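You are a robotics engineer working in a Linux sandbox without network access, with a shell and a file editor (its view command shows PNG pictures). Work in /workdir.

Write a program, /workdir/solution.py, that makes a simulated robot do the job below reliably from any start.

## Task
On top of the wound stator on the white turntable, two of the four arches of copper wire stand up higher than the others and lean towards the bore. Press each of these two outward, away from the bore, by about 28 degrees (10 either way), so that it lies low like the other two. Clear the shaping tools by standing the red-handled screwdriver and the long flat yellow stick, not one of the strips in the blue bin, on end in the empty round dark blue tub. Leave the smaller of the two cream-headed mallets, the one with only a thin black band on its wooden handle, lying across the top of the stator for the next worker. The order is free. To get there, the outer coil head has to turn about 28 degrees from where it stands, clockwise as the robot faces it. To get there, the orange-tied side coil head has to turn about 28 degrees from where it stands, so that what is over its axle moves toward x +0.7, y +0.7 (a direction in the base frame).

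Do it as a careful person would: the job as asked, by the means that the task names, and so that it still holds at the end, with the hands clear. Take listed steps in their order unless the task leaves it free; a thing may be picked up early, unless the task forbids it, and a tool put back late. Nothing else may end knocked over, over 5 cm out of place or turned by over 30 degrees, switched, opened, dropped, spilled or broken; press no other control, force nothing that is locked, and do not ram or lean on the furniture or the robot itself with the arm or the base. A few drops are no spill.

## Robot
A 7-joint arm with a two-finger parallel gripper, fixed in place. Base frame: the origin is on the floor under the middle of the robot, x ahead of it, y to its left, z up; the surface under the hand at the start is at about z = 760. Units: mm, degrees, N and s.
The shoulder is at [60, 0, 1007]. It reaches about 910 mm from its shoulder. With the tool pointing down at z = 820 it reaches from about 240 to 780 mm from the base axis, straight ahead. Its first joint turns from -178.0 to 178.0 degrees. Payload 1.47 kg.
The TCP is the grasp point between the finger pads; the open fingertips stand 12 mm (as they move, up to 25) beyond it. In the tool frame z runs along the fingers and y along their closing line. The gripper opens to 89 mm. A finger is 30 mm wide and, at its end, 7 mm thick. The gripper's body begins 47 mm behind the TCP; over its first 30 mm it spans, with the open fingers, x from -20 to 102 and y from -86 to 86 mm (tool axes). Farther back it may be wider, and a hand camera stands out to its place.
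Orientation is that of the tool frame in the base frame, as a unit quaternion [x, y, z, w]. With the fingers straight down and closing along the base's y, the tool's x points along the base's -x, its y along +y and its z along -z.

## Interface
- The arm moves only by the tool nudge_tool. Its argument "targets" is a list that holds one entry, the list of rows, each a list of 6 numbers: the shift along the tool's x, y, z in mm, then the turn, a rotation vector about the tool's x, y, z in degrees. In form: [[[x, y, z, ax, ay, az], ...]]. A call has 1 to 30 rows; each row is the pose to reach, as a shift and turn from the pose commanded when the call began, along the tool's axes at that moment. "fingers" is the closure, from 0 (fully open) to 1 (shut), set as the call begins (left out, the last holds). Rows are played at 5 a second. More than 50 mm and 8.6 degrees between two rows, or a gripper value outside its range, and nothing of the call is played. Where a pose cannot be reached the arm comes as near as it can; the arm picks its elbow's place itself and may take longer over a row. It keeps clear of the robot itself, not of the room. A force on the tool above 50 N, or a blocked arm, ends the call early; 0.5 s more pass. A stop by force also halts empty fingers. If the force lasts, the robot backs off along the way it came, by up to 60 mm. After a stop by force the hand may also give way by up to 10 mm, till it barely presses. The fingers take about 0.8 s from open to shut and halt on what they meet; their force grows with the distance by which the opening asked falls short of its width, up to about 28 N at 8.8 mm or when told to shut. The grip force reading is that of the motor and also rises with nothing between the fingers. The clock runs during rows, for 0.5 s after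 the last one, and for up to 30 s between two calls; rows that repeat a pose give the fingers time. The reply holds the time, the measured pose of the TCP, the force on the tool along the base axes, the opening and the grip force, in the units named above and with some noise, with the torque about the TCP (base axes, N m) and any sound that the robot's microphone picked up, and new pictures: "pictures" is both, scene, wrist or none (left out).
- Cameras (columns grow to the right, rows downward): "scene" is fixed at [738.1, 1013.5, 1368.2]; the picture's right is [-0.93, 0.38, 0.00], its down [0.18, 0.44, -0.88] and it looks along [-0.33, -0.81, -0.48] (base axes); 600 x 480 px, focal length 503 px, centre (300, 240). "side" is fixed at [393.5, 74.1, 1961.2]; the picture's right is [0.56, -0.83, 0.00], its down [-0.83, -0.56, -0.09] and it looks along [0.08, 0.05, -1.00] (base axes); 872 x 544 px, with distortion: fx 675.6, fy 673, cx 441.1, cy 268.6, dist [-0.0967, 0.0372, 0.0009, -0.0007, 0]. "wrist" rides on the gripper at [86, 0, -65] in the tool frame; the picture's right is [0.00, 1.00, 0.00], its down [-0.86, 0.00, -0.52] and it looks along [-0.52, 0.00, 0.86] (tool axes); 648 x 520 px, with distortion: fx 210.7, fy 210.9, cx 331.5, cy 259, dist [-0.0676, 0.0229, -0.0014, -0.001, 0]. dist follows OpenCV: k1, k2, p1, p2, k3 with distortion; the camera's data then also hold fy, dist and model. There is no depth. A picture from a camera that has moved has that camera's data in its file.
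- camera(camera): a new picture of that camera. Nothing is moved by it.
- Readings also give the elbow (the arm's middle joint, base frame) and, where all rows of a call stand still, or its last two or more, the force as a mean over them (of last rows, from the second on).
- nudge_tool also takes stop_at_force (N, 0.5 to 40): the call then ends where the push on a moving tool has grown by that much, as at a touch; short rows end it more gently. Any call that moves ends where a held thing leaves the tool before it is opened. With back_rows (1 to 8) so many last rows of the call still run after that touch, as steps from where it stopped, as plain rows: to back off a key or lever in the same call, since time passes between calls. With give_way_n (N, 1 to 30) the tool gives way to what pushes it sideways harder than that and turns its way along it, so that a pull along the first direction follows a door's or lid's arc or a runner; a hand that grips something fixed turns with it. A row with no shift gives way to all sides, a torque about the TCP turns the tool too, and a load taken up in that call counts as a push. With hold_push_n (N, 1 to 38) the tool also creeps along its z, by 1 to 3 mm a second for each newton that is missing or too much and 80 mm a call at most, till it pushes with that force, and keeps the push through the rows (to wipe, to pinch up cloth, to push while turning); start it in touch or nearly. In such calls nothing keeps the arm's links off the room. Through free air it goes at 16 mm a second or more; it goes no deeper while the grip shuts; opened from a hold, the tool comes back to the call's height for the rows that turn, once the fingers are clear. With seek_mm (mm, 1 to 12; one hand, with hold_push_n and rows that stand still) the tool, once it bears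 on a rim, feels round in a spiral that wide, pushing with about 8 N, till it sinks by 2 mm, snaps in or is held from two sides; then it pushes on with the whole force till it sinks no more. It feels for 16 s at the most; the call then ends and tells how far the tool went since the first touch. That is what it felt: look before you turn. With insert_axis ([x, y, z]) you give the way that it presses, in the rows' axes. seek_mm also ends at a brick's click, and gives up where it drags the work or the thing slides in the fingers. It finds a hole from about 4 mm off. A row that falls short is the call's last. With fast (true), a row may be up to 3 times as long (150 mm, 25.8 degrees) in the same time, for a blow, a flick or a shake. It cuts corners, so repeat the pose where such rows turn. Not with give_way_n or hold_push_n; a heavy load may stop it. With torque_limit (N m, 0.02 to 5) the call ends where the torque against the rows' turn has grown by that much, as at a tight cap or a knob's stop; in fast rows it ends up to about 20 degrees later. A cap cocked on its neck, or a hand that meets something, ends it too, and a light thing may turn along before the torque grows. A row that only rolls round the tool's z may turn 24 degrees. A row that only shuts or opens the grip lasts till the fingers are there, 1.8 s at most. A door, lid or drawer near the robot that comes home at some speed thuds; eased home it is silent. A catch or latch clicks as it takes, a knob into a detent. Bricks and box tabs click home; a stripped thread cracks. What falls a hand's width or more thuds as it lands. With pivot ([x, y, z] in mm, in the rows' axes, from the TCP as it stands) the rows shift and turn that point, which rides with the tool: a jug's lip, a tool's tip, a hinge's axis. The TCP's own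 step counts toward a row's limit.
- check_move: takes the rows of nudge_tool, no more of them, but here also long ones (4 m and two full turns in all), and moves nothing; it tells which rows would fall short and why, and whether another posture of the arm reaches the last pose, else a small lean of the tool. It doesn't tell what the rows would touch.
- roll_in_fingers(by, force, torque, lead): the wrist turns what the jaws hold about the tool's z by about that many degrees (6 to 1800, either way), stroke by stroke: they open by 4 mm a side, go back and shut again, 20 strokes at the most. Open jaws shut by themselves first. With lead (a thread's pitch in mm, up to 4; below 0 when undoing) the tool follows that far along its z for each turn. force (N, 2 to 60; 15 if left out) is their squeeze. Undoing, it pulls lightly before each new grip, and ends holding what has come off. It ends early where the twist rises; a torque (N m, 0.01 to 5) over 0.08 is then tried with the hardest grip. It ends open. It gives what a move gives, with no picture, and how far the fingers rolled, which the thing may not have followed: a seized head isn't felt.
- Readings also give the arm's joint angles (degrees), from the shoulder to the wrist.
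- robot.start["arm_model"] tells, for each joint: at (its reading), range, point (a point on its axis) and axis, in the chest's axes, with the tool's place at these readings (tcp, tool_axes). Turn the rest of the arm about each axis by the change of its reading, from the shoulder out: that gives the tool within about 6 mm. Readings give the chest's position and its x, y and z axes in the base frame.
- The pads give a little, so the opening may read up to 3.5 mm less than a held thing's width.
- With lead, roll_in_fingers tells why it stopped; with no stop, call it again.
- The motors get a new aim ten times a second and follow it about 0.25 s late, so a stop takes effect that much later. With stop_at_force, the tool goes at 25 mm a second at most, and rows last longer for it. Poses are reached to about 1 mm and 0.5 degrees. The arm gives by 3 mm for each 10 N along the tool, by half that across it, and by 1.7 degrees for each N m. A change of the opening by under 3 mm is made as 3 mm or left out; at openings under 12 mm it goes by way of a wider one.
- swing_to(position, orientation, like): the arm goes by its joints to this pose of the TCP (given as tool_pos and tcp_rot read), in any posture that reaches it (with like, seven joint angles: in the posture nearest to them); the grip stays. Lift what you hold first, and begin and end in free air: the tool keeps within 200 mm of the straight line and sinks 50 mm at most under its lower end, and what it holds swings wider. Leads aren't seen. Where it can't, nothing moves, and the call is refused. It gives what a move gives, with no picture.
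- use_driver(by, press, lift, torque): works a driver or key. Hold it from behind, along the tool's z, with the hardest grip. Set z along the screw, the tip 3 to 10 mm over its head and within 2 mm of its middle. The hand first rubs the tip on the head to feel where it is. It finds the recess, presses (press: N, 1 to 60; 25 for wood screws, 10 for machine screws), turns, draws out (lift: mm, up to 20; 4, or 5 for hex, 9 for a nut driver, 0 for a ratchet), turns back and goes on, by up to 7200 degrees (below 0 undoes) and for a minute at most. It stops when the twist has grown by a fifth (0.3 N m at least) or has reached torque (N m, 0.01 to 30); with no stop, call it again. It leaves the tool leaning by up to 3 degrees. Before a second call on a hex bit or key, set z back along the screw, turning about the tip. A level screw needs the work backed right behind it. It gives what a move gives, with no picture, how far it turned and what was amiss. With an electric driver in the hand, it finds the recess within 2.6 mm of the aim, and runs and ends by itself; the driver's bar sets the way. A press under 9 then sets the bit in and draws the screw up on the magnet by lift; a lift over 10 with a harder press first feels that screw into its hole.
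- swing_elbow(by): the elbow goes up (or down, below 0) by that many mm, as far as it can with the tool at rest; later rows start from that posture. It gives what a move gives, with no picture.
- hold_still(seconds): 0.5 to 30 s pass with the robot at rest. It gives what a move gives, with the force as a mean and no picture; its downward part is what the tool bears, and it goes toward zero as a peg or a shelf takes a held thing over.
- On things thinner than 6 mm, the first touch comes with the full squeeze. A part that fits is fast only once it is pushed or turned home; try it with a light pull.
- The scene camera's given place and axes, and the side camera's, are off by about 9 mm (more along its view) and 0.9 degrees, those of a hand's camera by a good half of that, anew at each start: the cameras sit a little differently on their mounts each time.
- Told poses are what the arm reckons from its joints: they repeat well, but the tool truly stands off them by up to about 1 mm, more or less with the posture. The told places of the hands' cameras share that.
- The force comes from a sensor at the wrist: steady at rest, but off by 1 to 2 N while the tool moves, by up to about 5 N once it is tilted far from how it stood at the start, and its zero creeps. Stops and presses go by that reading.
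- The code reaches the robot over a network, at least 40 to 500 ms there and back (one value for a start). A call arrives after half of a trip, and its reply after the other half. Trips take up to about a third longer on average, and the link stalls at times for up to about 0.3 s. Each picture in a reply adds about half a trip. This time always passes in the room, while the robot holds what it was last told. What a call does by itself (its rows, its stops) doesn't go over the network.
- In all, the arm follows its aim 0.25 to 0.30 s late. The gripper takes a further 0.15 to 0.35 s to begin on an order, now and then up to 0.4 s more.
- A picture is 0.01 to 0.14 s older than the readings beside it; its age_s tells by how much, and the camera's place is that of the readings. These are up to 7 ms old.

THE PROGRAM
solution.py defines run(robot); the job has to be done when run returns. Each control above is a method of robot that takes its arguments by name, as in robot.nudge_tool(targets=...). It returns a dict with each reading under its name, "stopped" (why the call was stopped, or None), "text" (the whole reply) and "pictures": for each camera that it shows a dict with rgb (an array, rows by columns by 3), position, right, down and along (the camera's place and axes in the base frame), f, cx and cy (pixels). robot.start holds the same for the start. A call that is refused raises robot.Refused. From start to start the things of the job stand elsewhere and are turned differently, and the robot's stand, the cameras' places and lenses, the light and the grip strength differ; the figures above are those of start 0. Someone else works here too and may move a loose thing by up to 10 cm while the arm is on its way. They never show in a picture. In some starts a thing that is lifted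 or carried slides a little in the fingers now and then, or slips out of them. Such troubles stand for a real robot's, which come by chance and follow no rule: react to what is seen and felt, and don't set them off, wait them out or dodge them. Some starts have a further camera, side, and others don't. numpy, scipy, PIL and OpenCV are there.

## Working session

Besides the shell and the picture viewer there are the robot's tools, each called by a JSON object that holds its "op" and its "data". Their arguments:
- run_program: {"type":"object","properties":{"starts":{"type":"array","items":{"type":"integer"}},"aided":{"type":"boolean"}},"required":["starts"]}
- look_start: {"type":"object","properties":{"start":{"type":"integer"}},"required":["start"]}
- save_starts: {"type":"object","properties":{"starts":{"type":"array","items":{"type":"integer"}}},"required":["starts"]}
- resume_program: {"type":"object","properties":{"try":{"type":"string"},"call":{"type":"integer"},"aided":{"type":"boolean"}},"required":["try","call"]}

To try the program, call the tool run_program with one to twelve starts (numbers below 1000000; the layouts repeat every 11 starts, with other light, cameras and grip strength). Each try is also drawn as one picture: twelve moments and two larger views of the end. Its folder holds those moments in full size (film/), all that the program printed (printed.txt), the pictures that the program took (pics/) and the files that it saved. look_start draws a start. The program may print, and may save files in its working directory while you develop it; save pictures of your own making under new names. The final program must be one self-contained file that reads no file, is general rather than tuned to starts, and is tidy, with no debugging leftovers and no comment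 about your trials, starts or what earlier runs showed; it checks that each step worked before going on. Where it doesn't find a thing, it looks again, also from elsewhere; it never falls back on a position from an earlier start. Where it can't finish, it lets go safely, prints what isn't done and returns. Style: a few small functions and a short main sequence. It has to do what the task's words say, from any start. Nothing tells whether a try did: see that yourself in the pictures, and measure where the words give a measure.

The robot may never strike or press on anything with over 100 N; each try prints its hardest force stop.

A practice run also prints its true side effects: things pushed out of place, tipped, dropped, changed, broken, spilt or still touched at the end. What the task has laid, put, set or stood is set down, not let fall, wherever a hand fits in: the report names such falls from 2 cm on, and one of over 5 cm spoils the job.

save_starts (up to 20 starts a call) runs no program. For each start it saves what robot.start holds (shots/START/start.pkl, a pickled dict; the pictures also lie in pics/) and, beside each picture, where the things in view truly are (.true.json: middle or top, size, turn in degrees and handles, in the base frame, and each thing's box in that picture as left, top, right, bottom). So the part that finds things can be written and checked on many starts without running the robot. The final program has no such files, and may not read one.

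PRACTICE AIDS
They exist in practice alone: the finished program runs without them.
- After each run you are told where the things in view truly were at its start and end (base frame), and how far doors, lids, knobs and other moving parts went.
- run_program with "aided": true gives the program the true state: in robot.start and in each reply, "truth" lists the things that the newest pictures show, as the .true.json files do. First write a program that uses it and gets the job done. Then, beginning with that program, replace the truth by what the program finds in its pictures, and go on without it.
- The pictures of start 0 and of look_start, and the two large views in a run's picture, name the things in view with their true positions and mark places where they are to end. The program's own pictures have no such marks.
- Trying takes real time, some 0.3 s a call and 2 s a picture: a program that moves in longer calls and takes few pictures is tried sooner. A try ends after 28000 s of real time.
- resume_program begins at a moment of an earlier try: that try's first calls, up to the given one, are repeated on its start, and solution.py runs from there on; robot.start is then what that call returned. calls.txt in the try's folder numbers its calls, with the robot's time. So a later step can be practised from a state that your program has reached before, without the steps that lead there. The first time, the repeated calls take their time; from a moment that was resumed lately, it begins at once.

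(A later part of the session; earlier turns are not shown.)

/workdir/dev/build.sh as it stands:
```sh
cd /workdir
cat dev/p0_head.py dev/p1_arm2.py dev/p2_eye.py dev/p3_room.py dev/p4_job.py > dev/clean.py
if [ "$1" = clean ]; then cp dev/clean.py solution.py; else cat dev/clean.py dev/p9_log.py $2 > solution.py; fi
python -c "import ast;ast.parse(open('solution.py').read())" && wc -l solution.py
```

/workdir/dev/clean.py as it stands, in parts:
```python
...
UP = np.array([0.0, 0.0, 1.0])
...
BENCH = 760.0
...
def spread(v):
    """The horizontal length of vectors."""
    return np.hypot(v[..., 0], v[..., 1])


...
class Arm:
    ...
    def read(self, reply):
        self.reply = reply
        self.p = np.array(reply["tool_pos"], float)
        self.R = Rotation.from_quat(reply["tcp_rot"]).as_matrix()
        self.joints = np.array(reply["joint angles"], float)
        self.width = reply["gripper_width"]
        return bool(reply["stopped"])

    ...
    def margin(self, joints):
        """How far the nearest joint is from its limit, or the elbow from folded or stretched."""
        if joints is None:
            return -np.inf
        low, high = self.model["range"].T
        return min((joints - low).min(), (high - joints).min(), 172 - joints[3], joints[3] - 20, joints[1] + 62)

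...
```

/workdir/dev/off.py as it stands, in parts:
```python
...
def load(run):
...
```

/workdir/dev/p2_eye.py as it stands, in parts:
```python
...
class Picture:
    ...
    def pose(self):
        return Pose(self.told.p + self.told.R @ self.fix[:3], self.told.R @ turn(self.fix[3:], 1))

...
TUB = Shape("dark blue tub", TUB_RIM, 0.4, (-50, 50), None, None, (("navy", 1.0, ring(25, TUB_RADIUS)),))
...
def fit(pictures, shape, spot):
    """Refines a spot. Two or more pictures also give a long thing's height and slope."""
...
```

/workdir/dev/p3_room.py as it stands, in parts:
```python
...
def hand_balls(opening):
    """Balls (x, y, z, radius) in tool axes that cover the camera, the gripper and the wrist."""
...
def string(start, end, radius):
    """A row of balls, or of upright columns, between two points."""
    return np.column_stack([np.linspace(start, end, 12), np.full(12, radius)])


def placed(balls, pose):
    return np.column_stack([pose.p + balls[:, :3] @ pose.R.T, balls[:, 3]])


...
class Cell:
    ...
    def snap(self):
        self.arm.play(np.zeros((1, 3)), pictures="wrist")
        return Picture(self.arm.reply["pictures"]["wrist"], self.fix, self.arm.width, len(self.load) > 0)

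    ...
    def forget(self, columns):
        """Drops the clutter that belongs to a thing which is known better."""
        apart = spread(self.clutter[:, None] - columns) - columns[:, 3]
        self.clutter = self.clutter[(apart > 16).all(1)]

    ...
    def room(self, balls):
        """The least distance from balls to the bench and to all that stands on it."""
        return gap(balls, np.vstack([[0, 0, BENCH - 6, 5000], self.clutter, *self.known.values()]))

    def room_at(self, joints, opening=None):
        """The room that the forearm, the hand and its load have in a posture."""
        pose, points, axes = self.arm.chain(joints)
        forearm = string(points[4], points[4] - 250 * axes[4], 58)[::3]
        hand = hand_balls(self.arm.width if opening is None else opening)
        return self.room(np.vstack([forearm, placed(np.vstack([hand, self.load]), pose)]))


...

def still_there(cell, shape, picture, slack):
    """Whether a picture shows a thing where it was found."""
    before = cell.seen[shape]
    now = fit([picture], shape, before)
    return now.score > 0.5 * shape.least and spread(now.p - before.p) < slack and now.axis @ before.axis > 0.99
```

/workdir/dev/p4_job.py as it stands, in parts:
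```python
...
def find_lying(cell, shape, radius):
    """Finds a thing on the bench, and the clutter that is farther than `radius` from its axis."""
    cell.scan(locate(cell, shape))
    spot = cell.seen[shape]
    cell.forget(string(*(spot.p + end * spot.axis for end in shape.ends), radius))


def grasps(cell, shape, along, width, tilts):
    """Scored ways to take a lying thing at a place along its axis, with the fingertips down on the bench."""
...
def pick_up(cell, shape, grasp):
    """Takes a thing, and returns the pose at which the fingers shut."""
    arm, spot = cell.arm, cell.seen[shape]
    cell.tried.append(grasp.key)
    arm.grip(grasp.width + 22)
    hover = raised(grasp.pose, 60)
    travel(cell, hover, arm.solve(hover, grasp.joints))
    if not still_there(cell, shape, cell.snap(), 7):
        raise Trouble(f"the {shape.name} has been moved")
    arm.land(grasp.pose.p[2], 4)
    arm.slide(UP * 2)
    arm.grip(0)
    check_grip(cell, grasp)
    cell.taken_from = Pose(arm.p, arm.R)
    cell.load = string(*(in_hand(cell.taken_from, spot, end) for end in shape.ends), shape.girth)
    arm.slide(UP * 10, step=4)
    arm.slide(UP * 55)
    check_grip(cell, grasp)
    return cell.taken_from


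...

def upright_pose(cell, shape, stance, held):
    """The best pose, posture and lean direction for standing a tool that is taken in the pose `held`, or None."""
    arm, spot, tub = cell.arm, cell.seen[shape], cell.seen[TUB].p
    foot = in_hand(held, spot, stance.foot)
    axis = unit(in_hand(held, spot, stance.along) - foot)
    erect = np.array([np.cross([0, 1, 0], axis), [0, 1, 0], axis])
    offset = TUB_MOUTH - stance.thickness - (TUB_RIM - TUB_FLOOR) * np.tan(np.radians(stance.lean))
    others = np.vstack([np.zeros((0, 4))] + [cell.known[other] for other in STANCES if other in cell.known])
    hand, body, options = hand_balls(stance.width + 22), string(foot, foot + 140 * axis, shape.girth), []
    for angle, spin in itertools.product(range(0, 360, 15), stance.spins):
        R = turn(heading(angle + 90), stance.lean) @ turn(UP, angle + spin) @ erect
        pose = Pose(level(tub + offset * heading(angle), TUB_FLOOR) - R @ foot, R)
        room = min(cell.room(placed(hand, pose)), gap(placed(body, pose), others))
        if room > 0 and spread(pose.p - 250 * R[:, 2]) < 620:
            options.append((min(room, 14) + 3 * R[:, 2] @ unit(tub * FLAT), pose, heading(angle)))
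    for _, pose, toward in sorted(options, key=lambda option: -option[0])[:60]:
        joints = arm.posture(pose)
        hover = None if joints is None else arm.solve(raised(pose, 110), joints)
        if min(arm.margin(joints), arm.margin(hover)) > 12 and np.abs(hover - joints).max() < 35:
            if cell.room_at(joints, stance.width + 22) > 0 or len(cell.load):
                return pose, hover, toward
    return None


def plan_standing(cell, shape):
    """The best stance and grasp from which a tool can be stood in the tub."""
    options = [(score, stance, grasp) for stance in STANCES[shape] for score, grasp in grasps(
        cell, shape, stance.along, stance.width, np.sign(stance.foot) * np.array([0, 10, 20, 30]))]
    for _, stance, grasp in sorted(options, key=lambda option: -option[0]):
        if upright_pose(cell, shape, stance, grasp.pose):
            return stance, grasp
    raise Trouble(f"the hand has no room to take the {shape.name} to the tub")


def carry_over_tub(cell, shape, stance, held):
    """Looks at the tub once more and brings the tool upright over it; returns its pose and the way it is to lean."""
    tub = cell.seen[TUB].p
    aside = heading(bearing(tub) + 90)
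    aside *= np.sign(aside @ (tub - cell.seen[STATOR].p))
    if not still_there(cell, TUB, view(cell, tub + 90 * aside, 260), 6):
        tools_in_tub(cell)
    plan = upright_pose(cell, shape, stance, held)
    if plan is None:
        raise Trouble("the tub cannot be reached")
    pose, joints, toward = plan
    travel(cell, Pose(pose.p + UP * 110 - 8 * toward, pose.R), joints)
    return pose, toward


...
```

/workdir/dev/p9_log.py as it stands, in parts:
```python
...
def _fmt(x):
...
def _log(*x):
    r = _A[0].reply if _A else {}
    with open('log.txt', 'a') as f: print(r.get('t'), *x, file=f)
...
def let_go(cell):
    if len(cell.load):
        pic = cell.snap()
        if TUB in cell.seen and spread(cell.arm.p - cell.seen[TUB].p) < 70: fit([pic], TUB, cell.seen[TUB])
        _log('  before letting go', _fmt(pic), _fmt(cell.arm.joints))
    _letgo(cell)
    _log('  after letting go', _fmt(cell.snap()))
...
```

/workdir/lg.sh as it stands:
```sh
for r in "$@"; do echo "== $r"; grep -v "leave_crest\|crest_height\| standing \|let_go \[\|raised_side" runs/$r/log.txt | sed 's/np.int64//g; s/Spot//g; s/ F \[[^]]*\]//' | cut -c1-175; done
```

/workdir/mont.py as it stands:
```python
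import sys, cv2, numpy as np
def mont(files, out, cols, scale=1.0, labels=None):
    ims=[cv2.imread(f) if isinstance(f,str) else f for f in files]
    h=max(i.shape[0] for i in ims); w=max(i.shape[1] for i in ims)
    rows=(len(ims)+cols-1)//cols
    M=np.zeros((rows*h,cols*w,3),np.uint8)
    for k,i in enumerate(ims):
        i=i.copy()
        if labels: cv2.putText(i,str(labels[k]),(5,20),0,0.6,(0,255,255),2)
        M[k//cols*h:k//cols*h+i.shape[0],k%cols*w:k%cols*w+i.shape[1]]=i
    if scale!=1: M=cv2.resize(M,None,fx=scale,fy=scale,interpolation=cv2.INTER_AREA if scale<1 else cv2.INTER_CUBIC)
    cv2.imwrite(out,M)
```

```bash
cd /workdir && cat > pm.py <<'E'
import pickle,sys
from mont import mont
ims=[];lab=[]
for a in sys.argv[3:]:
    r,ids=a.split(':'); P,fix=pickle.load(open(f'runs/{r}/pics.pkl','rb'))
    for i in ids.split(','): ims.append(P[int(i)]['rgb'][...,::-1].copy()); lab.append(r[4:]+' #'+i)
mont(ims,'v/h.png',int(sys.argv[1]),float(sys.argv[2]),lab)
E
python pm.py 4 0.75 013_start0:18,28,29,49,51,52,54 013_start2:34; sh lg.sh 013_start4 | grep -v "spot_in\|tools_in"
```

```text
== 013_start4
126.4 press_coil_heads [] -> None | p [433.8, -421.2, 1042.1] w 0.0
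148.7 plan_standing [ screwdriver] -> [foot-43 Grasp((68, 1, (0)) [-15, 9, 0, 141, 0, 30, 120])] 
159.9   glance [#18] ([504.8, -60.8, 772.4] yaw -135 sl -3.5 s 0.48) off 2.5
165.0 land [ 785.0 4] -> None | p [458.8, -107.0, 785.2] w 27.7
171.2 pick_up [ screwdriver Grasp((68, 1, (0)) [-15, 9, 0, 141, 0, 30, 120])] -> Pose([458, -107, 787] g0 az-22 camz-0.0) | p [458.7, -107.3, 852.4] w 6.5
176.2   glance [#19] ([555.0, -214.5, 845.0] yaw 0 sl 0.0 s 0.68) off 0.2
184.4 carry_over_tub [ screwdriver foot-43 Pose([458, -107, 787] g0 az-22 camz-0.0)] -> [Pose([571, -175, 874] g93 az-75 camz1.0) [0.7, 0.7, 0.0]] | p [565.5, -180.8, 984.3] w
192.3 land [ 874.2 12] -> None | p [565.1, -181.0, 874.5] w 6.5
197.2   glance [#20] ([554.0, -215.7, 845.0] yaw 0 sl 0.0 s 0.00) off 1.4
197.2   before letting go #20 [7.3, 36.1, 0.8, 120.6, -98.0, 90.9, 157.1]
200.3   after letting go #21
217.7 stand_tool [ screwdriver] -> None | p [528.5, -252.6, 1060.1] w 88.9
241.8 plan_standing [ stick] -> [foot72.5 Grasp((-40, -1, np.float64(0.0)) [-12, 48, 0, 77, 0, 55, 117])] 
251.4   glance [#31] ([722.2, -104.9, 769.1] yaw 51 sl 7.5 s 0.36) off 2.1
256.6 land [ 785.0 4] -> None | p [698.8, -134.7, 784.5] w 40.7
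262.9 pick_up [ stick Grasp((-40, -1, np.float64(0.0)) [-12, 48, 0, 77, 0, 55, 117])] -> Pose([699, -135, 787] g0 az25 camz-0.0) | p [698.8, -134.9, 851.3] w 18.6
268.0   glance [#32] ([555.2, -214.6, 845.0] yaw 0 sl 0.0 s 0.70) off 0.5
273.0 carry_over_tub [ stick foot72.5 Pose([699, -135, 787] g0 az25 camz-0.0)] -> [Pose([555, -145, 869] g105 az-90 camz1.0) [0.0, 1.0, 0.0]] | p [554.7, -152.8, 979.6] w 18.6
281.1 land [ 869.4 12] -> None | p [554.7, -153.0, 868.8] w 18.6
285.9   glance [#33] ([553.8, -215.4, 845.0] yaw 0 sl 0.0 s 0.00) off 1.4
285.9   before letting go #33 [14.4, 51.5, -1.1, 103.8, -83.6, 108.9, 154.3]
289.0   after letting go #34
306.6 stand_tool [ stick] -> None | p [528.3, -251.3, 1059.6] w 88.9
317.6 mallet_on_stator [] -> False 
340.6   glance [#44] ([327.3, -547.4, 779.3] yaw 160 sl -5.3 s 0.82) off 0.1
345.9 land [ 785.0 4] -> None | p [360.6, -559.0, 783.6] w 46.4
352.2 pick_up [ mallet Grasp((-35, 1, 0) [-62, 44, 0, 84, 0, 52, 138])] -> Pose([361, -559, 786] g0 az-100 camz-0.0) | p [360.3, -559.0, 850.2] w 25.5
352.2 lying_pose [ Pose([361, -559, 786] g0 az-100 camz-0.0)] -> Pose([446, -364, 989] g3 az-136 camz0.1) 
358.4   glance [#45] ([440.7, -369.6, 968.0] yaw 0 sl 0.0 s 0.59) off 2.9
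366.3 land [ 989.4 18] -> None | p [446.0, -363.8, 993.4] w 25.5
367.1   before letting go #46 [-44.4, 10.8, 2.6, 99.4, -3.6, 69.9, 96.9]
370.2   after letting go #47
384.7 mallet_on_stator [] -> True 
384.7 lay_mallet [] -> None | p [400.8, -397.9, 1160.0] w 88.9
384.7 cpu 47 fix [-4.8  4.9 -2.6  0.1 -0.3  0.1]
```

View /workdir/v/h.png

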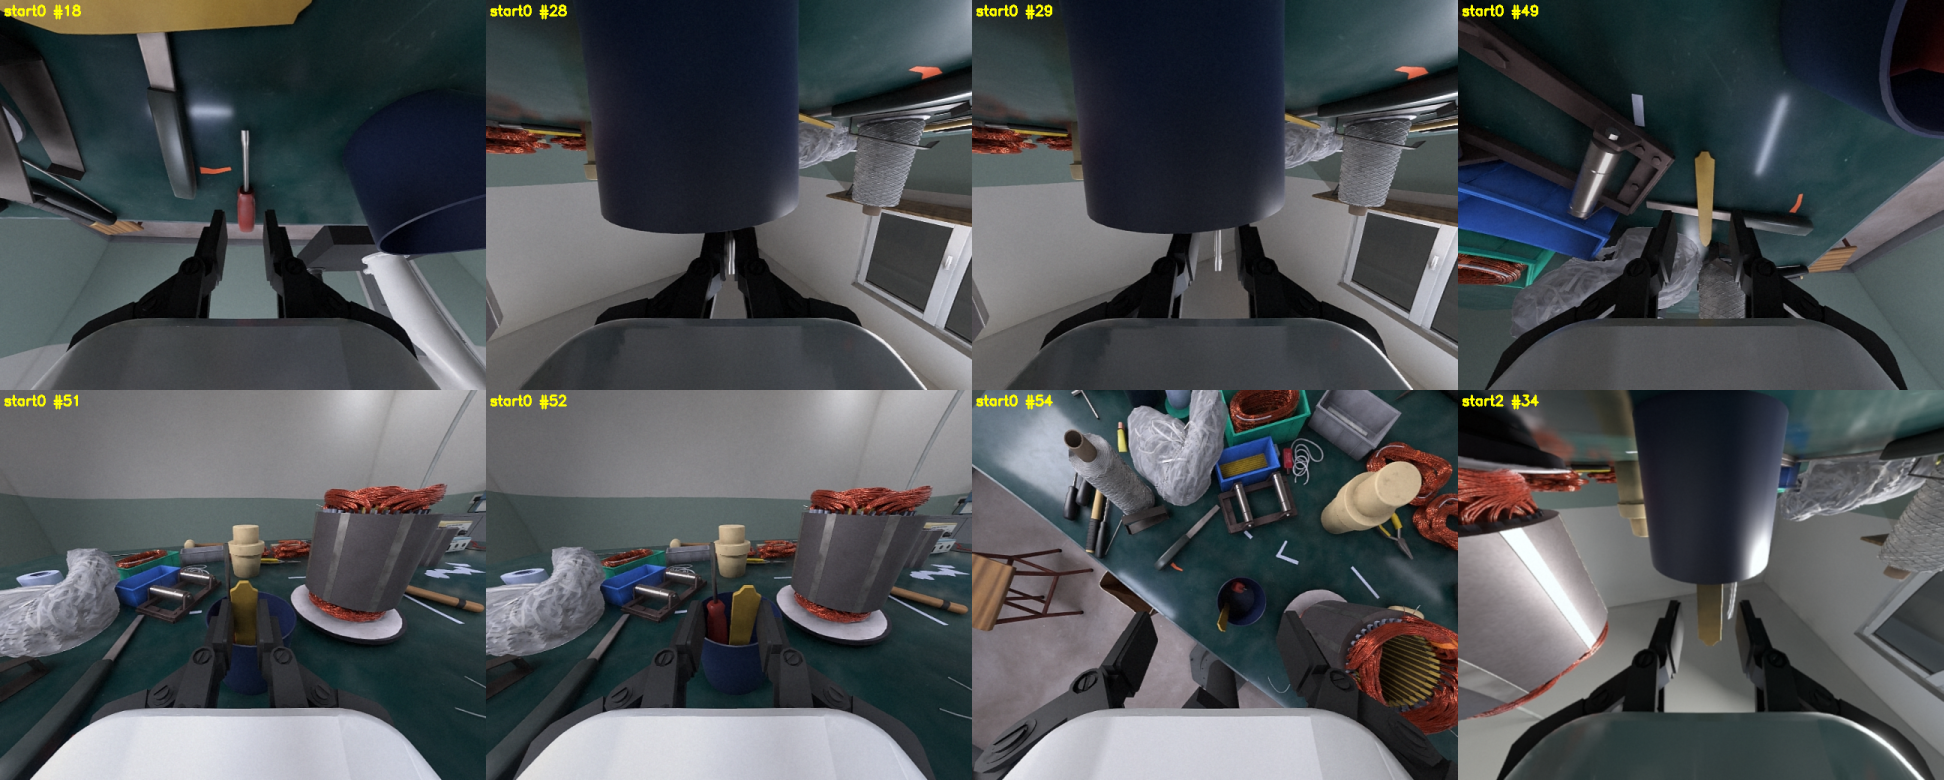

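```bash
cd /workdir && cat > sub.py <<'E'
def sub(f,a,b,n=1):
    f='dev/'+{'0':'p0_head','1':'p1_arm2','2':'p2_eye','3':'p3_room','4':'p4_job','9':'p9_log'}[f]+'.py'
    s=open(f).read(); assert s.count(a)>=1,(f,a); open(f,'w').write(s.replace(a,b) if n==0 else s.replace(a,b,n))
def between(f,a,b,new):
    f='dev/'+{'0':'p0_head','1':'p1_arm2','2':'p2_eye','3':'p3_room','4':'p4_job','9':'p9_log'}[f]+'.py'
    s=open(f).read(); i=s.index(a); j=len(s) if b is None else s.index(b,i); open(f,'w').write(s[:i]+new+s[j:])
E
python - <<'E'
from sub import *
between('3','def still_there',None,'''def still_there(cell, shape, picture, slack):
    """Whether a picture shows a thing where it was found, within a slack along and across its axis."""
    before = cell.seen[shape]
    now = fit([picture], shape, before)
    off = np.abs((now.p - before.p) @ np.transpose([before.axis, np.cross(UP, before.axis)]))
    return now.score > 0.22 and (off < slack).all() and now.axis @ before.axis > 0.99


''')
sub('4','cell.snap(), 7)','cell.snap(), (14, 6))')
sub('4','''    spot = cell.seen[shape]
    cell.forget(string(*(spot.p + end * spot.axis for end in shape.ends), radius))
''','''    spot = cell.seen[shape]
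    ends = spot.p + np.outer(shape.ends, spot.axis)
    cell.seen[shape] = spot._replace(p=spot.p + UP * max(BENCH + 2 - ends[:, 2].min(), 0))
    cell.forget(string(*ends, radius))
''')
sub('4','def upright_pose(cell, shape, stance, held):','def upright_pose(cell, shape, stance, held, least_room):')
sub('4','if room > 0 and spread(pose.p - 250 * R[:, 2]) < 620:','if room > least_room and spread(pose.p - 250 * R[:, 2]) < 620:')
sub('4','''        if min(arm.margin(joints), arm.margin(hover)) > 12 and np.abs(hover - joints).max() < 35:
            if cell.room_at(joints, stance.width + 22) > 0 or len(cell.load):''','''        if min(arm.margin(joints), arm.margin(hover)) > 10 + least_room and np.abs(hover - joints).max() < 35:
            if len(cell.load) or cell.room_at(joints, stance.width + 22) > least_room:''')
sub('4','''    for _, stance, grasp in sorted(options, key=lambda option: -option[0]):
        if upright_pose(cell, shape, stance, grasp.pose):
''','''    for room, (_, stance, grasp) in itertools.product((7, 2), sorted(options, key=lambda option: -option[0])):
        if upright_pose(cell, shape, stance, grasp.pose, room):
''')
sub('4','plan = upright_pose(cell, shape, stance, held)','plan = upright_pose(cell, shape, stance, held, -2)')
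sub('9','''        if TUB in cell.seen and spread(cell.arm.p - cell.seen[TUB].p) < 70: fit([pic], TUB, cell.seen[TUB])
''','')
sub('9',"_log('  before letting go', _fmt(pic), _fmt(cell.arm.joints))","_log('  before letting go', _fmt(pic), _fmt(cell.arm.joints), 'room', round(cell.room(placed(hand_balls(cell.arm.width + 22), cell.arm))))")
E
sh dev/build.sh
```

```text
985 solution.py
```

{"op": "run_program", "data": {"starts": [1,3,5,6,7,8,9,10], "aided": true}}

```text
start 1: the program crashed; ended at 41 s after 25 calls; force stops 0; side effects: none; picture: runs/014_start1/film.png
truly, at the start (base frame, mm): outer coil head middle [501.0, 118.0, 971.0], turned to -28.0 degrees (shut -30.0, open 14.0); orange-tied side coil head middle [494.0, 174.0, 973.0], turned to -28.0 degrees (shut -30.0, open 14.0); red screwdriver middle [311.0, 441.0, 769.0], turned -123.0 degrees; dark blue tub middle [453.0, 377.0, 803.0], turned -88.0 degrees; yellow slot stick middle [486.0, 538.0, 769.0], turned -85.0 degrees; small nylon mallet middle [521.0, -54.0, 774.0], turned -154.0 degrees; wound stator middle [468.0, 148.0, 872.0], turned -135.0 degrees; untied side coil head middle [438.0, 118.0, 964.0], turned to -0.0 degrees (shut -30.0, open 14.0); inner coil head middle [438.0, 182.0, 964.0], turned to -0.0 degrees (shut -30.0, open 36.0); insulation paper strip middle [432.0, -49.0, 760.0], its own corners [[376.0, -33.0, 760.0], [375.0, -42.0, 760.0], [488.0, -65.0, 760.0], [490.0, -56.0, 760.0]], 100% lying open; turntable middle [470.0, 150.0, 776.0], turned to 0.0 degrees (shut 0.0, open 360.0); turntable base middle [470.0, 150.0, 765.0], turned -90.0 degrees; thread offcut middle [290.0, 127.0, 761.0]
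truly, at the end (base frame, mm): outer coil head middle [501.0, 118.0, 971.0], turned to -28.0 degrees (shut -30.0, open 14.0); orange-tied side coil head middle [494.0, 174.0, 973.0], turned to -28.0 degrees (shut -30.0, open 14.0); red screwdriver middle [311.0, 441.0, 769.0], turned -123.0 degrees; dark blue tub middle [453.0, 377.0, 803.0], turned -88.0 degrees; yellow slot stick middle [486.0, 538.0, 769.0], turned -85.0 degrees; small nylon mallet middle [521.0, -54.0, 774.0], turned -154.0 degrees; wound stator middle [468.0, 148.0, 872.0], turned -135.0 degrees; untied side coil head middle [438.0, 118.0, 964.0], turned to -0.0 degrees (shut -30.0, open 14.0); inner coil head middle [438.0, 182.0, 964.0], turned to -0.0 degrees (shut -30.0, open 36.0); turntable middle [470.0, 150.0, 776.0], turned to 0.0 degrees (shut 0.0, open 360.0); turntable base middle [470.0, 150.0, 765.0], turned -90.0 degrees; thread offcut middle [290.0, 127.0, 761.0]; insulation paper strip middle [432.0, -49.0, 760.0], its own corners [[376.0, -33.0, 760.0], [375.0, -42.0, 760.0], [488.0, -65.0, 760.0], [490.0, -56.0, 760.0]], 100% lying open; insulation paper strip middle [647.0, 116.0, 760.0], its own corners [[652.0, 171.0, 760.0], [635.0, 62.0, 760.0], [641.0, 61.0, 760.0], [659.0, 170.0, 760.0]], 100% lying open; bent paper strip middle [572.0, 329.0, 760.0], its own corners [[551.0, 346.0, 760.0], [569.0, 289.0, 760.0], [577.0, 292.0, 760.0], [598.0, 352.0, 760.0]], 100% lying open; nylon shaping mandrel middle [726.0, 283.0, 832.0], turned -90.0 degrees
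truly, parts that move: outer coil head turns from -30 (shut) to 14 (open) degrees: -28 at the start, -28 to -28 on the way, -28 at the end; orange-tied side coil head turns from -30 (shut) to 14 (open) degrees: -28 at the start, -28 to -28 on the way, -28 at the end; untied side coil head turns from -30 (shut) to 14 (open) degrees: -0 at the start, -0 to -0 on the way, -0 at the end; inner coil head turns from -30 (shut) to 36 (open) degrees: -0 at the start, -0 to -0 on the way, -0 at the end; turntable turns from 0 (shut) to 360 (open) degrees: 0 at the start, 0 to 0 on the way, 0 at the end
solution.py:263: RuntimeWarning: invalid value encountered in sqrt
  errors.append(a.lens["f"] * (np.cross(u, v) @ base) / np.sqrt(2 - (u @ base) ** 2 - (v @ base) ** 2))
Traceback (most recent call last):
  File "solution.py", line 979, in run
    try: _run(robot)
         ~~~~^^^^^^^
  File "solution.py", line 911, in run
    reason = persist(cell, *step)
  File "solution.py", line 898, in persist
    return step(cell, *things)
  File "solution.py", line 938, in g
    try: out = f(*a, **k)
               ~^^^^^^^^^
  File "solution.py", line 615, in press_coil_heads
    calibrate(cell.album + above + pictures)
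    ~~~~~~~~~^^^^^^^^^^^^^^^^^^^^^^^^^^^^^^^
  File "solution.py", line 267, in calibrate
    fix[:] = least_squares(misses, fix.copy(), loss="cauchy", f_scale=scale).x
             ~~~~~~~~~~~~~^^^^^^^^^^^^^^^^^^^^^^^^^^^^^^^^^^^^^^^^^^^^^^^^^^
ValueError: Residuals are not finite in the initial point.

start 3: the program ran to its end; ended at 406 s after 232 calls; force stops 0; side effects: none; picture: runs/014_start3/film.png
truly, at the start (base frame, mm): outer coil head middle [509.0, -271.0, 971.0], turned to -28.0 degrees (shut -30.0, open 14.0); orange-tied side coil head middle [543.0, -226.0, 973.0], turned to -28.0 degrees (shut -30.0, open 14.0); red screwdriver middle [576.0, 37.0, 769.0], turned -119.0 degrees; dark blue tub middle [629.0, -49.0, 803.0], turned -135.0 degrees; yellow slot stick middle [794.0, 37.0, 769.0], turned -130.0 degrees; small nylon mallet middle [401.0, -407.0, 774.0], turned 161.0 degrees; wound stator middle [506.0, -226.0, 872.0], turned -180.0 degrees; inner coil head middle [509.0, -181.0, 964.0], turned to -0.0 degrees (shut -30.0, open 36.0); untied side coil head middle [464.0, -226.0, 964.0], turned to -0.0 degrees (shut -30.0, open 14.0); thread offcut middle [365.0, -115.0, 761.0]
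truly, at the end (base frame, mm): outer coil head middle [509.0, -281.0, 963.0], turned to -1.9 degrees (shut -30.0, open 14.0); orange-tied side coil head middle [553.0, -227.0, 966.0], turned to -5.7 degrees (shut -30.0, open 14.0); red screwdriver middle [576.0, 37.0, 769.0], turned -119.0 degrees; dark blue tub middle [629.0, -49.0, 803.0], turned -135.0 degrees; yellow slot stick middle [623.0, -39.0, 815.0], turned 117.0 degrees; small nylon mallet middle [491.0, -242.0, 983.0], turned -143.0 degrees; wound stator middle [506.0, -226.0, 872.0], turned 180.0 degrees; untied side coil head middle [464.0, -226.0, 964.0], turned to -0.3 degrees (shut -30.0, open 14.0); inner coil head middle [510.0, -182.0, 964.0], turned to -0.2 degrees (shut -30.0, open 36.0); turntable middle [509.0, -226.0, 776.0], turned to -0.5 degrees (shut 0.0, open 360.0); insulation paper strip middle [342.0, -340.0, 760.0], its own corners [[313.0, -290.0, 760.0], [306.0, -295.0, 760.0], [370.0, -391.0, 760.0], [378.0, -386.0, 760.0]], 100% lying open; insulation paper strip middle [610.0, -375.0, 760.0], its own corners [[653.0, -340.0, 760.0], [563.0, -405.0, 760.0], [567.0, -410.0, 760.0], [657.0, -346.0, 760.0]], 100% lying open; thread offcut middle [365.0, -115.0, 761.0]
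truly, parts that move: outer coil head turns from -30 (shut) to 14 (open) degrees: -28 at the start, -28 to -1.9 on the way, -1.9 at the end; orange-tied side coil head turns from -30 (shut) to 14 (open) degrees: -28 at the start, -28 to -5.7 on the way, -5.7 at the end; inner coil head turns from -30 (shut) to 36 (open) degrees: -0 at the start, -0.2 to -0 on the way, -0.2 at the end; untied side coil head turns from -30 (shut) to 14 (open) degrees: -0 at the start, -0.3 to -0 on the way, -0.3 at the end; turntable turns from 0 (shut) to 360 (open) degrees: 0 at the start, -2 to 3.2 on the way, -0.5 at the end; long-nose pliers handle turns from 0 (shut) to 32 (open) degrees: 0 at the start, 0 to 0 on the way, 0 at the end; cradle roller turns from 0 (shut) to 360 (open) degrees: -0 at the start, -0 to -0 on the way, -0 at the end; tongs arm turns from 0 (shut) to 17 (open) degrees: -0 at the start, -0 to -0 on the way, -0 at the end
Not done: standing the screwdriver in the tub (the hand has no room to take the red screwdriver to the tub).

start 5: the program crashed; ended at 47 s after 25 calls; force stops 0; side effects: none; picture: runs/014_start5/film.png
truly, at the start (base frame, mm): outer coil head middle [501.0, 118.0, 971.0], turned to -28.0 degrees (shut -30.0, open 14.0); orange-tied side coil head middle [494.0, 174.0, 973.0], turned to -28.0 degrees (shut -30.0, open 14.0); red screwdriver middle [326.0, 371.0, 769.0], turned -96.0 degrees; dark blue tub middle [423.0, 348.0, 803.0], turned -18.0 degrees; yellow slot stick middle [486.0, 537.0, 769.0], turned -85.0 degrees; small nylon mallet middle [521.0, -54.0, 774.0], turned -154.0 degrees; wound stator middle [468.0, 148.0, 872.0], turned -135.0 degrees; inner coil head middle [438.0,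 182.0, 964.0], turned to -0.0 degrees (shut -30.0, open 36.0); untied side coil head middle [438.0, 118.0, 964.0], turned to -0.0 degrees (shut -30.0, open 14.0); thread offcut middle [290.0, 127.0, 761.0]
truly, at the end (base frame, mm): outer coil head middle [501.0, 118.0, 971.0], turned to -28.0 degrees (shut -30.0, open 14.0); orange-tied side coil head middle [494.0, 174.0, 973.0], turned to -28.0 degrees (shut -30.0, open 14.0); red screwdriver middle [326.0, 371.0, 769.0], turned -96.0 degrees; dark blue tub middle [423.0, 348.0, 803.0], turned -18.0 degrees; yellow slot stick middle [486.0, 537.0, 769.0], turned -85.0 degrees; small nylon mallet middle [521.0, -54.0, 774.0], turned -154.0 degrees; wound stator middle [468.0, 148.0, 872.0], turned -135.0 degrees; untied side coil head middle [438.0, 118.0, 964.0], turned to -0.0 degrees (shut -30.0, open 14.0); inner coil head middle [438.0, 182.0, 964.0], turned to -0.0 degrees (shut -30.0, open 36.0); turntable middle [470.0, 150.0, 776.0], turned to 0.0 degrees (shut 0.0, open 360.0); turntable base middle [470.0, 150.0, 765.0], turned -90.0 degrees; thread offcut middle [290.0, 127.0, 761.0]; insulation paper strip middle [432.0, -49.0, 760.0], its own corners [[376.0, -33.0, 760.0], [375.0, -42.0, 760.0], [488.0, -65.0, 760.0], [490.0, -56.0, 760.0]], 100% lying open; insulation paper strip middle [647.0, 116.0, 760.0], its own corners [[652.0, 171.0, 760.0], [635.0, 62.0, 760.0], [641.0, 61.0, 760.0], [659.0, 170.0, 760.0]], 100% lying open; bent paper strip middle [572.0, 329.0, 760.0], its own corners [[551.0, 346.0, 760.0], [569.0, 289.0, 760.0], [577.0, 292.0, 760.0], [598.0, 352.0, 760.0]], 100% lying open; nylon shaping mandrel middle [726.0, 283.0, 832.0], turned -90.0 degrees
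truly, parts that move: outer coil head turns from -30 (shut) to 14 (open) degrees: -28 at the start, -28 to -28 on the way, -28 at the end; orange-tied side coil head turns from -30 (shut) to 14 (open) degrees: -28 at the start, -28 to -28 on the way, -28 at the end; inner coil head turns from -30 (shut) to 36 (open) degrees: -0 at the start, -0 to -0 on the way, -0 at the end; untied side coil head turns from -30 (shut) to 14 (open) degrees: -0 at the start, -0 to -0 on the way, -0 at the end; turntable turns from 0 (shut) to 360 (open) degrees: 0 at the start, 0 to 0 on the way, 0 at the end
solution.py:263: RuntimeWarning: invalid value encountered in sqrt
  errors.append(a.lens["f"] * (np.cross(u, v) @ base) / np.sqrt(2 - (u @ base) ** 2 - (v @ base) ** 2))
Traceback (most recent call last):
  File "solution.py", line 979, in run
    try: _run(robot)
         ~~~~^^^^^^^
  File "solution.py", line 911, in run
    reason = persist(cell, *step)
  File "solution.py", line 898, in persist
    return step(cell, *things)
  File "solution.py", line 938, in g
    try: out = f(*a, **k)
               ~^^^^^^^^^
  File "solution.py", line 615, in press_coil_heads
    calibrate(cell.album + above + pictures)
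    ~~~~~~~~~^^^^^^^^^^^^^^^^^^^^^^^^^^^^^^^
  File "solution.py", line 267, in calibrate
    fix[:] = least_squares(misses, fix.copy(), loss="cauchy", f_scale=scale).x
             ~~~~~~~~~~~~~^^^^^^^^^^^^^^^^^^^^^^^^^^^^^^^^^^^^^^^^^^^^^^^^^^
ValueError: Residuals are not finite in the initial point.

start 6: the program ran to its end; ended at 425 s after 230 calls; force stops 0; side effects: none; picture: runs/014_start6/film.png
truly, at the start (base frame, mm): outer coil head middle [368.0, -483.0, 971.0], turned to -28.0 degrees (shut -30.0, open 14.0); orange-tied side coil head middle [402.0, -438.0, 973.0], turned to -28.0 degrees (shut -30.0, open 14.0); red screwdriver middle [468.0, -112.0, 769.0], turned 48.0 degrees; dark blue tub middle [487.0, -219.0, 803.0], turned 59.0 degrees; yellow slot stick middle [653.0, -175.0, 769.0], turned -130.0 degrees; small nylon mallet middle [259.0, -619.0, 774.0], turned 161.0 degrees; wound stator middle [365.0, -438.0, 872.0], turned -180.0 degrees; untied side coil head middle [322.0, -438.0, 964.0], turned to -0.0 degrees (shut -30.0, open 14.0); inner coil head middle [368.0, -394.0, 964.0], turned to -0.0 degrees (shut -30.0, open 36.0); thread offcut middle [224.0, -327.0, 761.0]; turntable middle [368.0, -438.0, 776.0], turned to 0.0 degrees (shut 0.0, open 360.0)
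truly, at the end (base frame, mm): outer coil head middle [369.0, -493.0, 962.0], turned to -0.3 degrees (shut -30.0, open 14.0); orange-tied side coil head middle [412.0, -437.0, 965.0], turned to -4.5 degrees (shut -30.0, open 14.0); red screwdriver middle [470.0, -240.0, 841.0], turned 133.0 degrees; dark blue tub middle [487.0, -219.0, 803.0], turned 59.0 degrees; yellow slot stick middle [486.0, -178.0, 835.0], turned 95.0 degrees; small nylon mallet middle [353.0, -428.0, 982.0], turned 138.0 degrees; wound stator middle [365.0, -439.0, 872.0], turned -179.0 degrees; untied side coil head middle [323.0, -439.0, 964.0], turned to -0.2 degrees (shut -30.0, open 14.0); inner coil head middle [367.0, -394.0, 964.0], turned to -0.2 degrees (shut -30.0, open 36.0); turntable middle [368.0, -438.0, 776.0], turned to 1.2 degrees (shut 0.0, open 360.0); turntable base middle [368.0, -438.0, 765.0], turned -135.0 degrees; insulation paper strip middle [200.0, -552.0, 760.0], its own corners [[172.0, -502.0, 760.0], [164.0, -507.0, 760.0], [229.0, -603.0, 760.0], [236.0, -598.0, 760.0]], 100% lying open; thread offcut middle [224.0, -327.0, 761.0]; insulation paper strip middle [469.0, -588.0, 760.0], its own corners [[512.0, -552.0, 760.0], [422.0, -617.0, 760.0], [426.0, -623.0, 760.0], [516.0, -558.0, 760.0]], 100% lying open
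truly, parts that move: outer coil head turns from -30 (shut) to 14 (open) degrees: -28 at the start, -28 to -0.3 on the way, -0.3 at the end; orange-tied side coil head turns from -30 (shut) to 14 (open) degrees: -28 at the start, -28 to -4.5 on the way, -4.5 at the end; untied side coil head turns from -30 (shut) to 14 (open) degrees: -0 at the start, -0.3 to -0 on the way, -0.2 at the end; inner coil head turns from -30 (shut) to 36 (open) degrees: -0 at the start, -0.2 to -0 on the way, -0.2 at the end; turntable turns from 0 (shut) to 360 (open) degrees: 0 at the start, -5.2 to 4.7 on the way, 1.2 at the end; tongs arm turns from 0 (shut) to 17 (open) degrees: -0 at the start, -0 to -0 on the way, -0 at the end; cradle roller turns from 0 (shut) to 360 (open) degrees: -0 at the start, -0 to -0 on the way, -0 at the end; cradle roller turns from 0 (shut) to 360 (open) degrees: -0 at the start, -0 to -0 on the way, -0 at the end

start 7: the program ran to its end; ended at 401 s after 237 calls; force stops 0; side effects: none; picture: runs/014_start7/film.png
truly, at the start (base frame, mm): outer coil head middle [451.0, 68.0, 971.0], turned to -28.0 degrees (shut -30.0, open 14.0); orange-tied side coil head middle [444.0, 124.0, 973.0], turned to -28.0 degrees (shut -30.0, open 14.0); red screwdriver middle [245.0, 263.0, 769.0], turned -69.0 degrees; dark blue tub middle [362.0, 326.0, 803.0], turned -11.0 degrees; yellow slot stick middle [436.0, 487.0, 769.0], turned -85.0 degrees; small nylon mallet middle [471.0, -104.0, 774.0], turned -154.0 degrees; wound stator middle [418.0, 98.0, 872.0], turned -135.0 degrees; inner coil head middle [388.0, 132.0, 964.0], turned to -0.0 degrees (shut -30.0, open 36.0); untied side coil head middle [388.0, 68.0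, 964.0], turned to -0.0 degrees (shut -30.0, open 14.0); orange tie scrap middle [322.0, 477.0, 760.0], its own corners [[317.0, 493.0, 760.0], [317.0, 478.0, 760.0], [327.0, 462.0, 760.0], [326.0, 493.0, 760.0]], 100% lying open; flat file middle [399.0, 501.0, 767.0], turned -7.0 degrees
truly, at the end (base frame, mm): outer coil head middle [451.0, 68.0, 971.0], turned to -27.7 degrees (shut -30.0, open 14.0); orange-tied side coil head middle [444.0, 124.0, 973.0], turned to -27.9 degrees (shut -30.0, open 14.0); red screwdriver middle [357.0, 355.0, 841.0], turned -100.0 degrees; dark blue tub middle [362.0, 327.0, 803.0], turned -10.0 degrees; yellow slot stick middle [320.0, 325.0, 835.0], turned -177.0 degrees; small nylon mallet middle [404.0, 77.0, 984.0], turned -84.0 degrees; wound stator middle [418.0, 98.0, 872.0], turned -135.0 degrees; untied side coil head middle [388.0, 68.0, 964.0], turned to -0.1 degrees (shut -30.0, open 14.0); inner coil head middle [389.0, 132.0, 964.0], turned to -0.0 degrees (shut -30.0, open 36.0); turntable middle [420.0, 100.0, 776.0], turned to -0.3 degrees (shut 0.0, open 360.0); turntable base middle [420.0, 100.0, 765.0], turned -90.0 degrees; insulation paper strip middle [382.0, -99.0, 760.0], its own corners [[326.0, -83.0, 760.0], [324.0, -92.0, 760.0], [438.0, -115.0, 760.0], [440.0, -106.0, 760.0]], 100% lying open; thread offcut middle [240.0, 77.0, 761.0]; insulation paper strip middle [597.0, 66.0, 760.0], its own corners [[602.0, 121.0, 760.0], [585.0, 12.0, 760.0], [591.0, 11.0, 760.0], [609.0, 120.0, 760.0]], 100% lying open
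truly, parts that move: outer coil head turns from -30 (shut) to 14 (open) degrees: -28 at the start, -28 to -27.7 on the way, -27.7 at the end; orange-tied side coil head turns from -30 (shut) to 14 (open) degrees: -28 at the start, -28 to -27.9 on the way, -27.9 at the end; inner coil head turns from -30 (shut) to 36 (open) degrees: -0 at the start, -0 to -0 on the way, -0 at the end; untied side coil head turns from -30 (shut) to 14 (open) degrees: -0 at the start, -0.1 to -0 on the way, -0.1 at the end; turntable turns from 0 (shut) to 360 (open) degrees: 0 at the start, -0.3 to 0 on the way, -0.3 at the end; cradle roller turns from 0 (shut) to 360 (open) degrees: -0 at the start, -0 to -0 on the way, -0 at the end; tongs arm turns from 0 (shut) to 17 (open) degrees: -0 at the start, -0 to -0 on the way, -0 at the end; cradle roller turns from 0 (shut) to 360 (open) degrees: -0 at the start, -0 to -0 on the way, -0 at the end
Not done: pressing the coil heads down (a place cannot be looked at).

start 8: the program ran to its end; ended at 617 s after 359 calls; force stops 0; side effects: none; picture: runs/014_start8/film.png
truly, at the start (base frame, mm): outer coil head middle [438.0, -271.0, 971.0], turned to -28.0 degrees (shut -30.0, open 14.0); orange-tied side coil head middle [473.0, -226.0, 973.0], turned to -28.0 degrees (shut -30.0, open 14.0); red screwdriver middle [570.0, 103.0, 769.0], turned -46.0 degrees; dark blue tub middle [535.0, -35.0, 803.0], turned -106.0 degrees; yellow slot stick middle [724.0, 37.0, 769.0], turned -130.0 degrees; small nylon mallet middle [330.0, -407.0, 774.0], turned 161.0 degrees; wound stator middle [435.0, -226.0, 872.0], turned -180.0 degrees; inner coil head middle [438.0, -181.0, 964.0], turned to -0.0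 degrees (shut -30.0, open 36.0); untied side coil head middle [393.0, -226.0, 964.0], turned to -0.0 degrees (shut -30.0, open 14.0)
truly, at the end (base frame, mm): outer coil head middle [438.0, -271.0, 971.0], turned to -28.0 degrees (shut -30.0, open 14.0); orange-tied side coil head middle [473.0, -226.0, 973.0], turned to -28.0 degrees (shut -30.0, open 14.0); red screwdriver middle [543.0, -14.0, 841.0], turned -69.0 degrees; dark blue tub middle [535.0, -35.0, 803.0], turned -106.0 degrees; yellow slot stick middle [711.0, 42.0, 769.0], turned -132.0 degrees; small nylon mallet middle [330.0, -407.0, 774.0], turned 161.0 degrees; wound stator middle [435.0, -226.0, 872.0], turned -180.0 degrees
truly, parts that move: outer coil head turns from -30 (shut) to 14 (open) degrees: -28 at the start, -28 to -28 on the way, -28 at the end; orange-tied side coil head turns from -30 (shut) to 14 (open) degrees: -28 at the start, -28 to -28 on the way, -28 at the end; inner coil head turns from -30 (shut) to 36 (open) degrees: -0 at the start, -0 to -0 on the way, -0 at the end; untied side coil head turns from -30 (shut) to 14 (open) degrees: -0 at the start, -0 to -0 on the way, -0 at the end; turntable turns from 0 (shut) to 360 (open) degrees: 0 at the start, 0 to 0 on the way, 0 at the end; cradle roller turns from 0 (shut) to 360 (open) degrees: -0 at the start, -0 to -0 on the way, -0 at the end; tongs arm turns from 0 (shut) to 17 (open) degrees: -0 at the start, -0 to -0 on the way, -0 at the end; cradle roller turns from 0 (shut) to 360 (open) degrees: -0 at the start, -0 to -0 on the way, -0 at the end
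Not done: pressing the coil heads down (there is no clear way).
Not done: standing the stick in the tub (there is no clear way).
Not done: laying the mallet on the stator (there is no clear way).

start 9: the program crashed; ended at 750 s after 355 calls; force stops 0; side effects: none; picture: runs/014_start9/film.png
truly, at the start (base frame, mm): outer coil head middle [509.0, -341.0, 971.0], turned to -28.0 degrees (shut -30.0, open 14.0); orange-tied side coil head middle [543.0, -297.0, 973.0], turned to -28.0 degrees (shut -30.0, open 14.0); red screwdriver middle [548.0, -17.0, 769.0], turned -148.0 degrees; dark blue tub middle [629.0, -120.0, 803.0], turned -135.0 degrees; yellow slot stick middle [794.0, -34.0, 769.0], turned -130.0 degrees; small nylon mallet middle [401.0, -478.0, 774.0], turned 161.0 degrees; wound stator middle [506.0, -297.0, 872.0], turned -180.0 degrees; untied side coil head middle [464.0, -297.0, 964.0], turned to -0.0 degrees (shut -30.0, open 14.0); inner coil head middle [509.0, -252.0, 964.0], turned to -0.0 degrees (shut -30.0, open 36.0)
truly, at the end (base frame, mm): outer coil head middle [513.0, -352.0, 962.0], turned to -1.7 degrees (shut -30.0, open 14.0); orange-tied side coil head middle [556.0, -294.0, 963.0], turned to 1.8 degrees (shut -30.0, open 14.0); red screwdriver middle [623.0, -94.0, 841.0], turned -78.0 degrees; dark blue tub middle [629.0, -120.0, 803.0], turned -135.0 degrees; yellow slot stick middle [793.0, -33.0, 769.0], turned -135.0 degrees; small nylon mallet middle [493.0, -313.0, 982.0], turned -137.0 degrees; wound stator middle [506.0, -298.0, 872.0], turned -176.0 degrees; inner coil head middle [507.0, -253.0, 964.0], turned to -0.2 degrees (shut -30.0, open 36.0); untied side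 coil head middle [464.0, -300.0, 964.0], turned to -0.3 degrees (shut -30.0, open 14.0); turntable middle [509.0, -297.0, 776.0], turned to 3.7 degrees (shut 0.0, open 360.0); thread offcut middle [365.0, -186.0, 761.0]; bent paper strip middle [708.0, -242.0, 760.0], its own corners [[705.0, -215.0, 760.0], [677.0, -268.0, 760.0], [686.0, -272.0, 760.0], [743.0, -245.0, 760.0]], 100% lying open; nylon shaping mandrel middle [784.0, -384.0, 832.0], turned -135.0 degrees
truly, parts that move: outer coil head turns from -30 (shut) to 14 (open) degrees: -28 at the start, -28 to -1.7 on the way, -1.7 at the end; orange-tied side coil head turns from -30 (shut) to 14 (open) degrees: -28 at the start, -28 to 1.8 on the way, 1.8 at the end; untied side coil head turns from -30 (shut) to 14 (open) degrees: -0 at the start, -0.4 to -0 on the way, -0.3 at the end; inner coil head turns from -30 (shut) to 36 (open) degrees: -0 at the start, -0.2 to -0 on the way, -0.2 at the end; turntable turns from 0 (shut) to 360 (open) degrees: 0 at the start, -3.3 to 4.1 on the way, 3.7 at the end; long-nose pliers handle turns from 0 (shut) to 32 (open) degrees: 0 at the start, 0 to 0 on the way, 0 at the end; cradle roller turns from 0 (shut) to 360 (open) degrees: -0 at the start, -0 to -0 on the way, -0 at the end; tongs arm turns from 0 (shut) to 17 (open) degrees: -0 at the start, -0 to -0 on the way, -0 at the end
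Not done: standing the stick in the tub (there is no clear way).
Traceback (most recent call last):
  File "solution.py", line 979, in run
    try: _run(robot)
         ~~~~^^^^^^^
  File "solution.py", line 911, in run
    reason = persist(cell, *step)
  File "solution.py", line 898, in persist
    return step(cell, *things)
  File "solution.py", line 938, in g
    try: out = f(*a, **k)
               ~^^^^^^^^^
  File "solution.py", line 883, in lay_mallet
    if not mallet_on_stator(cell):
           ~~~~~~~~~~~~~~~~^^^^^^
  File "solution.py", line 938, in g
    try: out = f(*a, **k)
               ~^^^^^^^^^
  File "solution.py", line 836, in mallet_on_stator
    pictures = find_stator(cell)
  File "solution.py", line 586, in find_stator
    pictures = locate(cell, STATOR)
  File "solution.py", line 565, in locate
    pictures = close_views(cell, guess, 1260 if shape is STATOR else 1160)
  File "solution.py", line 548, in close_views
    return [view(cell, middle + 55 * heading(bearing(middle) + angle), z - BENCH) for angle in (180, 60, -60)]
            ~~~~^^^^^^^^^^^^^^^^^^^^^^^^^^^^^^^^^^^^^^^^^^^^^^^^^^^^^^^^^^^^^^^^^
  File "solution.py", line 537, in view
    return cell.snap()
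           ~~~~~~~~~^^
  File "solution.py", line 455, in snap
    self.arm.play(np.zeros((1, 3)), pictures="wrist")
    ~~~~~~~~~~~~~^^^^^^^^^^^^^^^^^^^^^^^^^^^^^^^^^^^^
  File "solution.py", line 103, in play
    return self.read(self.robot.nudge_tool(targets=[rows.tolist()], **options))
           ~~~~~~~~~^^^^^^^^^^^^^^^^^^^^^^^^^^^^^^^^^^^^^^^^^^^^^^^^^^^^^^^^^^^
  File "solution.py", line 947, in _guard
    if reply['t'] > 750: raise SystemError('watchdog')
                         ^^^^^^^^^^^^^^^^^^^^^^^^^^^^^
SystemError: watchdog

start 10: the program ran to its end; ended at 372 s after 217 calls; force stops 0; side effects: none; picture: runs/014_start10/film.png
truly, at the start (base frame, mm): outer coil head middle [551.0, 118.0, 971.0], turned to -28.0 degrees (shut -30.0, open 14.0); orange-tied side coil head middle [544.0, 174.0, 973.0], turned to -28.0 degrees (shut -30.0, open 14.0); red screwdriver middle [338.0, 334.0, 769.0], turned -113.0 degrees; dark blue tub middle [455.0, 331.0, 803.0], turned -90.0 degrees; yellow slot stick middle [536.0, 537.0, 769.0], turned -85.0 degrees; small nylon mallet middle [571.0, -54.0, 774.0], turned -154.0 degrees; wound stator middle [518.0, 148.0, 872.0], turned -135.0 degrees; untied side coil head middle [488.0, 118.0, 964.0], turned to -0.0 degrees (shut -30.0, open 14.0); inner coil head middle [488.0, 182.0, 964.0], turned to -0.0 degrees (shut -30.0, open 36.0); thread offcut middle [340.0, 127.0, 761.0]; turntable middle [520.0, 150.0, 776.0], turned to 0.0 degrees (shut 0.0, open 360.0); turntable base middle [520.0, 150.0, 765.0], turned -90.0 degrees; insulation paper strip middle [482.0, -49.0, 760.0], its own corners [[426.0, -34.0, 760.0], [425.0, -42.0, 760.0], [538.0, -65.0, 760.0], [540.0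, -56.0, 760.0]], 100% lying open
truly, at the end (base frame, mm): outer coil head middle [559.0, 111.0, 962.0], turned to 0.1 degrees (shut -30.0, open 14.0); orange-tied side coil head middle [552.0, 182.0, 964.0], turned to -0.7 degrees (shut -30.0, open 14.0); red screwdriver middle [487.0, 340.0, 841.0], turned -16.0 degrees; dark blue tub middle [457.0, 332.0, 803.0], turned -90.0 degrees; yellow slot stick middle [417.0, 343.0, 836.0], turned 163.0 degrees; small nylon mallet middle [522.0, 125.0, 982.0], turned -90.0 degrees; wound stator middle [518.0, 148.0, 872.0], turned -135.0 degrees; untied side coil head middle [488.0, 118.0, 964.0], turned to -0.2 degrees (shut -30.0, open 14.0); inner coil head middle [488.0, 181.0, 964.0], turned to -0.1 degrees (shut -30.0, open 36.0); turntable middle [520.0, 150.0, 776.0], turned to 0.5 degrees (shut 0.0, open 360.0); turntable base middle [520.0, 150.0, 765.0], turned -90.0 degrees; insulation paper strip middle [482.0, -49.0, 760.0], its own corners [[426.0, -34.0, 760.0], [425.0, -42.0, 760.0], [538.0, -65.0, 760.0], [540.0, -56.0, 760.0]], 100% lying open; insulation paper strip middle [697.0, 116.0, 760.0], its own corners [[702.0, 171.0, 760.0], [685.0, 62.0, 760.0], [691.0, 61.0, 760.0], [709.0, 170.0, 760.0]], 100% lying open; thread offcut middle [340.0, 127.0, 761.0]
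truly, parts that move: outer coil head turns from -30 (shut) to 14 (open) degrees: -28 at the start, -28 to 0.1 on the way, 0.1 at the end; orange-tied side coil head turns from -30 (shut) to 14 (open) degrees: -28 at the start, -28 to -0.7 on the way, -0.7 at the end; untied side coil head turns from -30 (shut) to 14 (open) degrees: -0 at the start, -0.3 to -0 on the way, -0.2 at the end; inner coil head turns from -30 (shut) to 36 (open) degrees: -0 at the start, -0.1 to -0 on the way, -0.1 at the end; turntable turns from 0 (shut) to 360 (open) degrees: 0 at the start, -4.1 to 4.2 on the way, 0.5 at the end; cradle roller turns from 0 (shut) to 360 (open) degrees: -0 at the start, -0 to -0 on the way, -0 at the end; tongs arm turns from 0 (shut) to 17 (open) degrees: -0 at the start, -0 to -0 on the way, -0 at the end; cradle roller turns from 0 (shut) to 360 (open) degrees: -0 at the start, -0 to -0 on the way, -0 at the end
```

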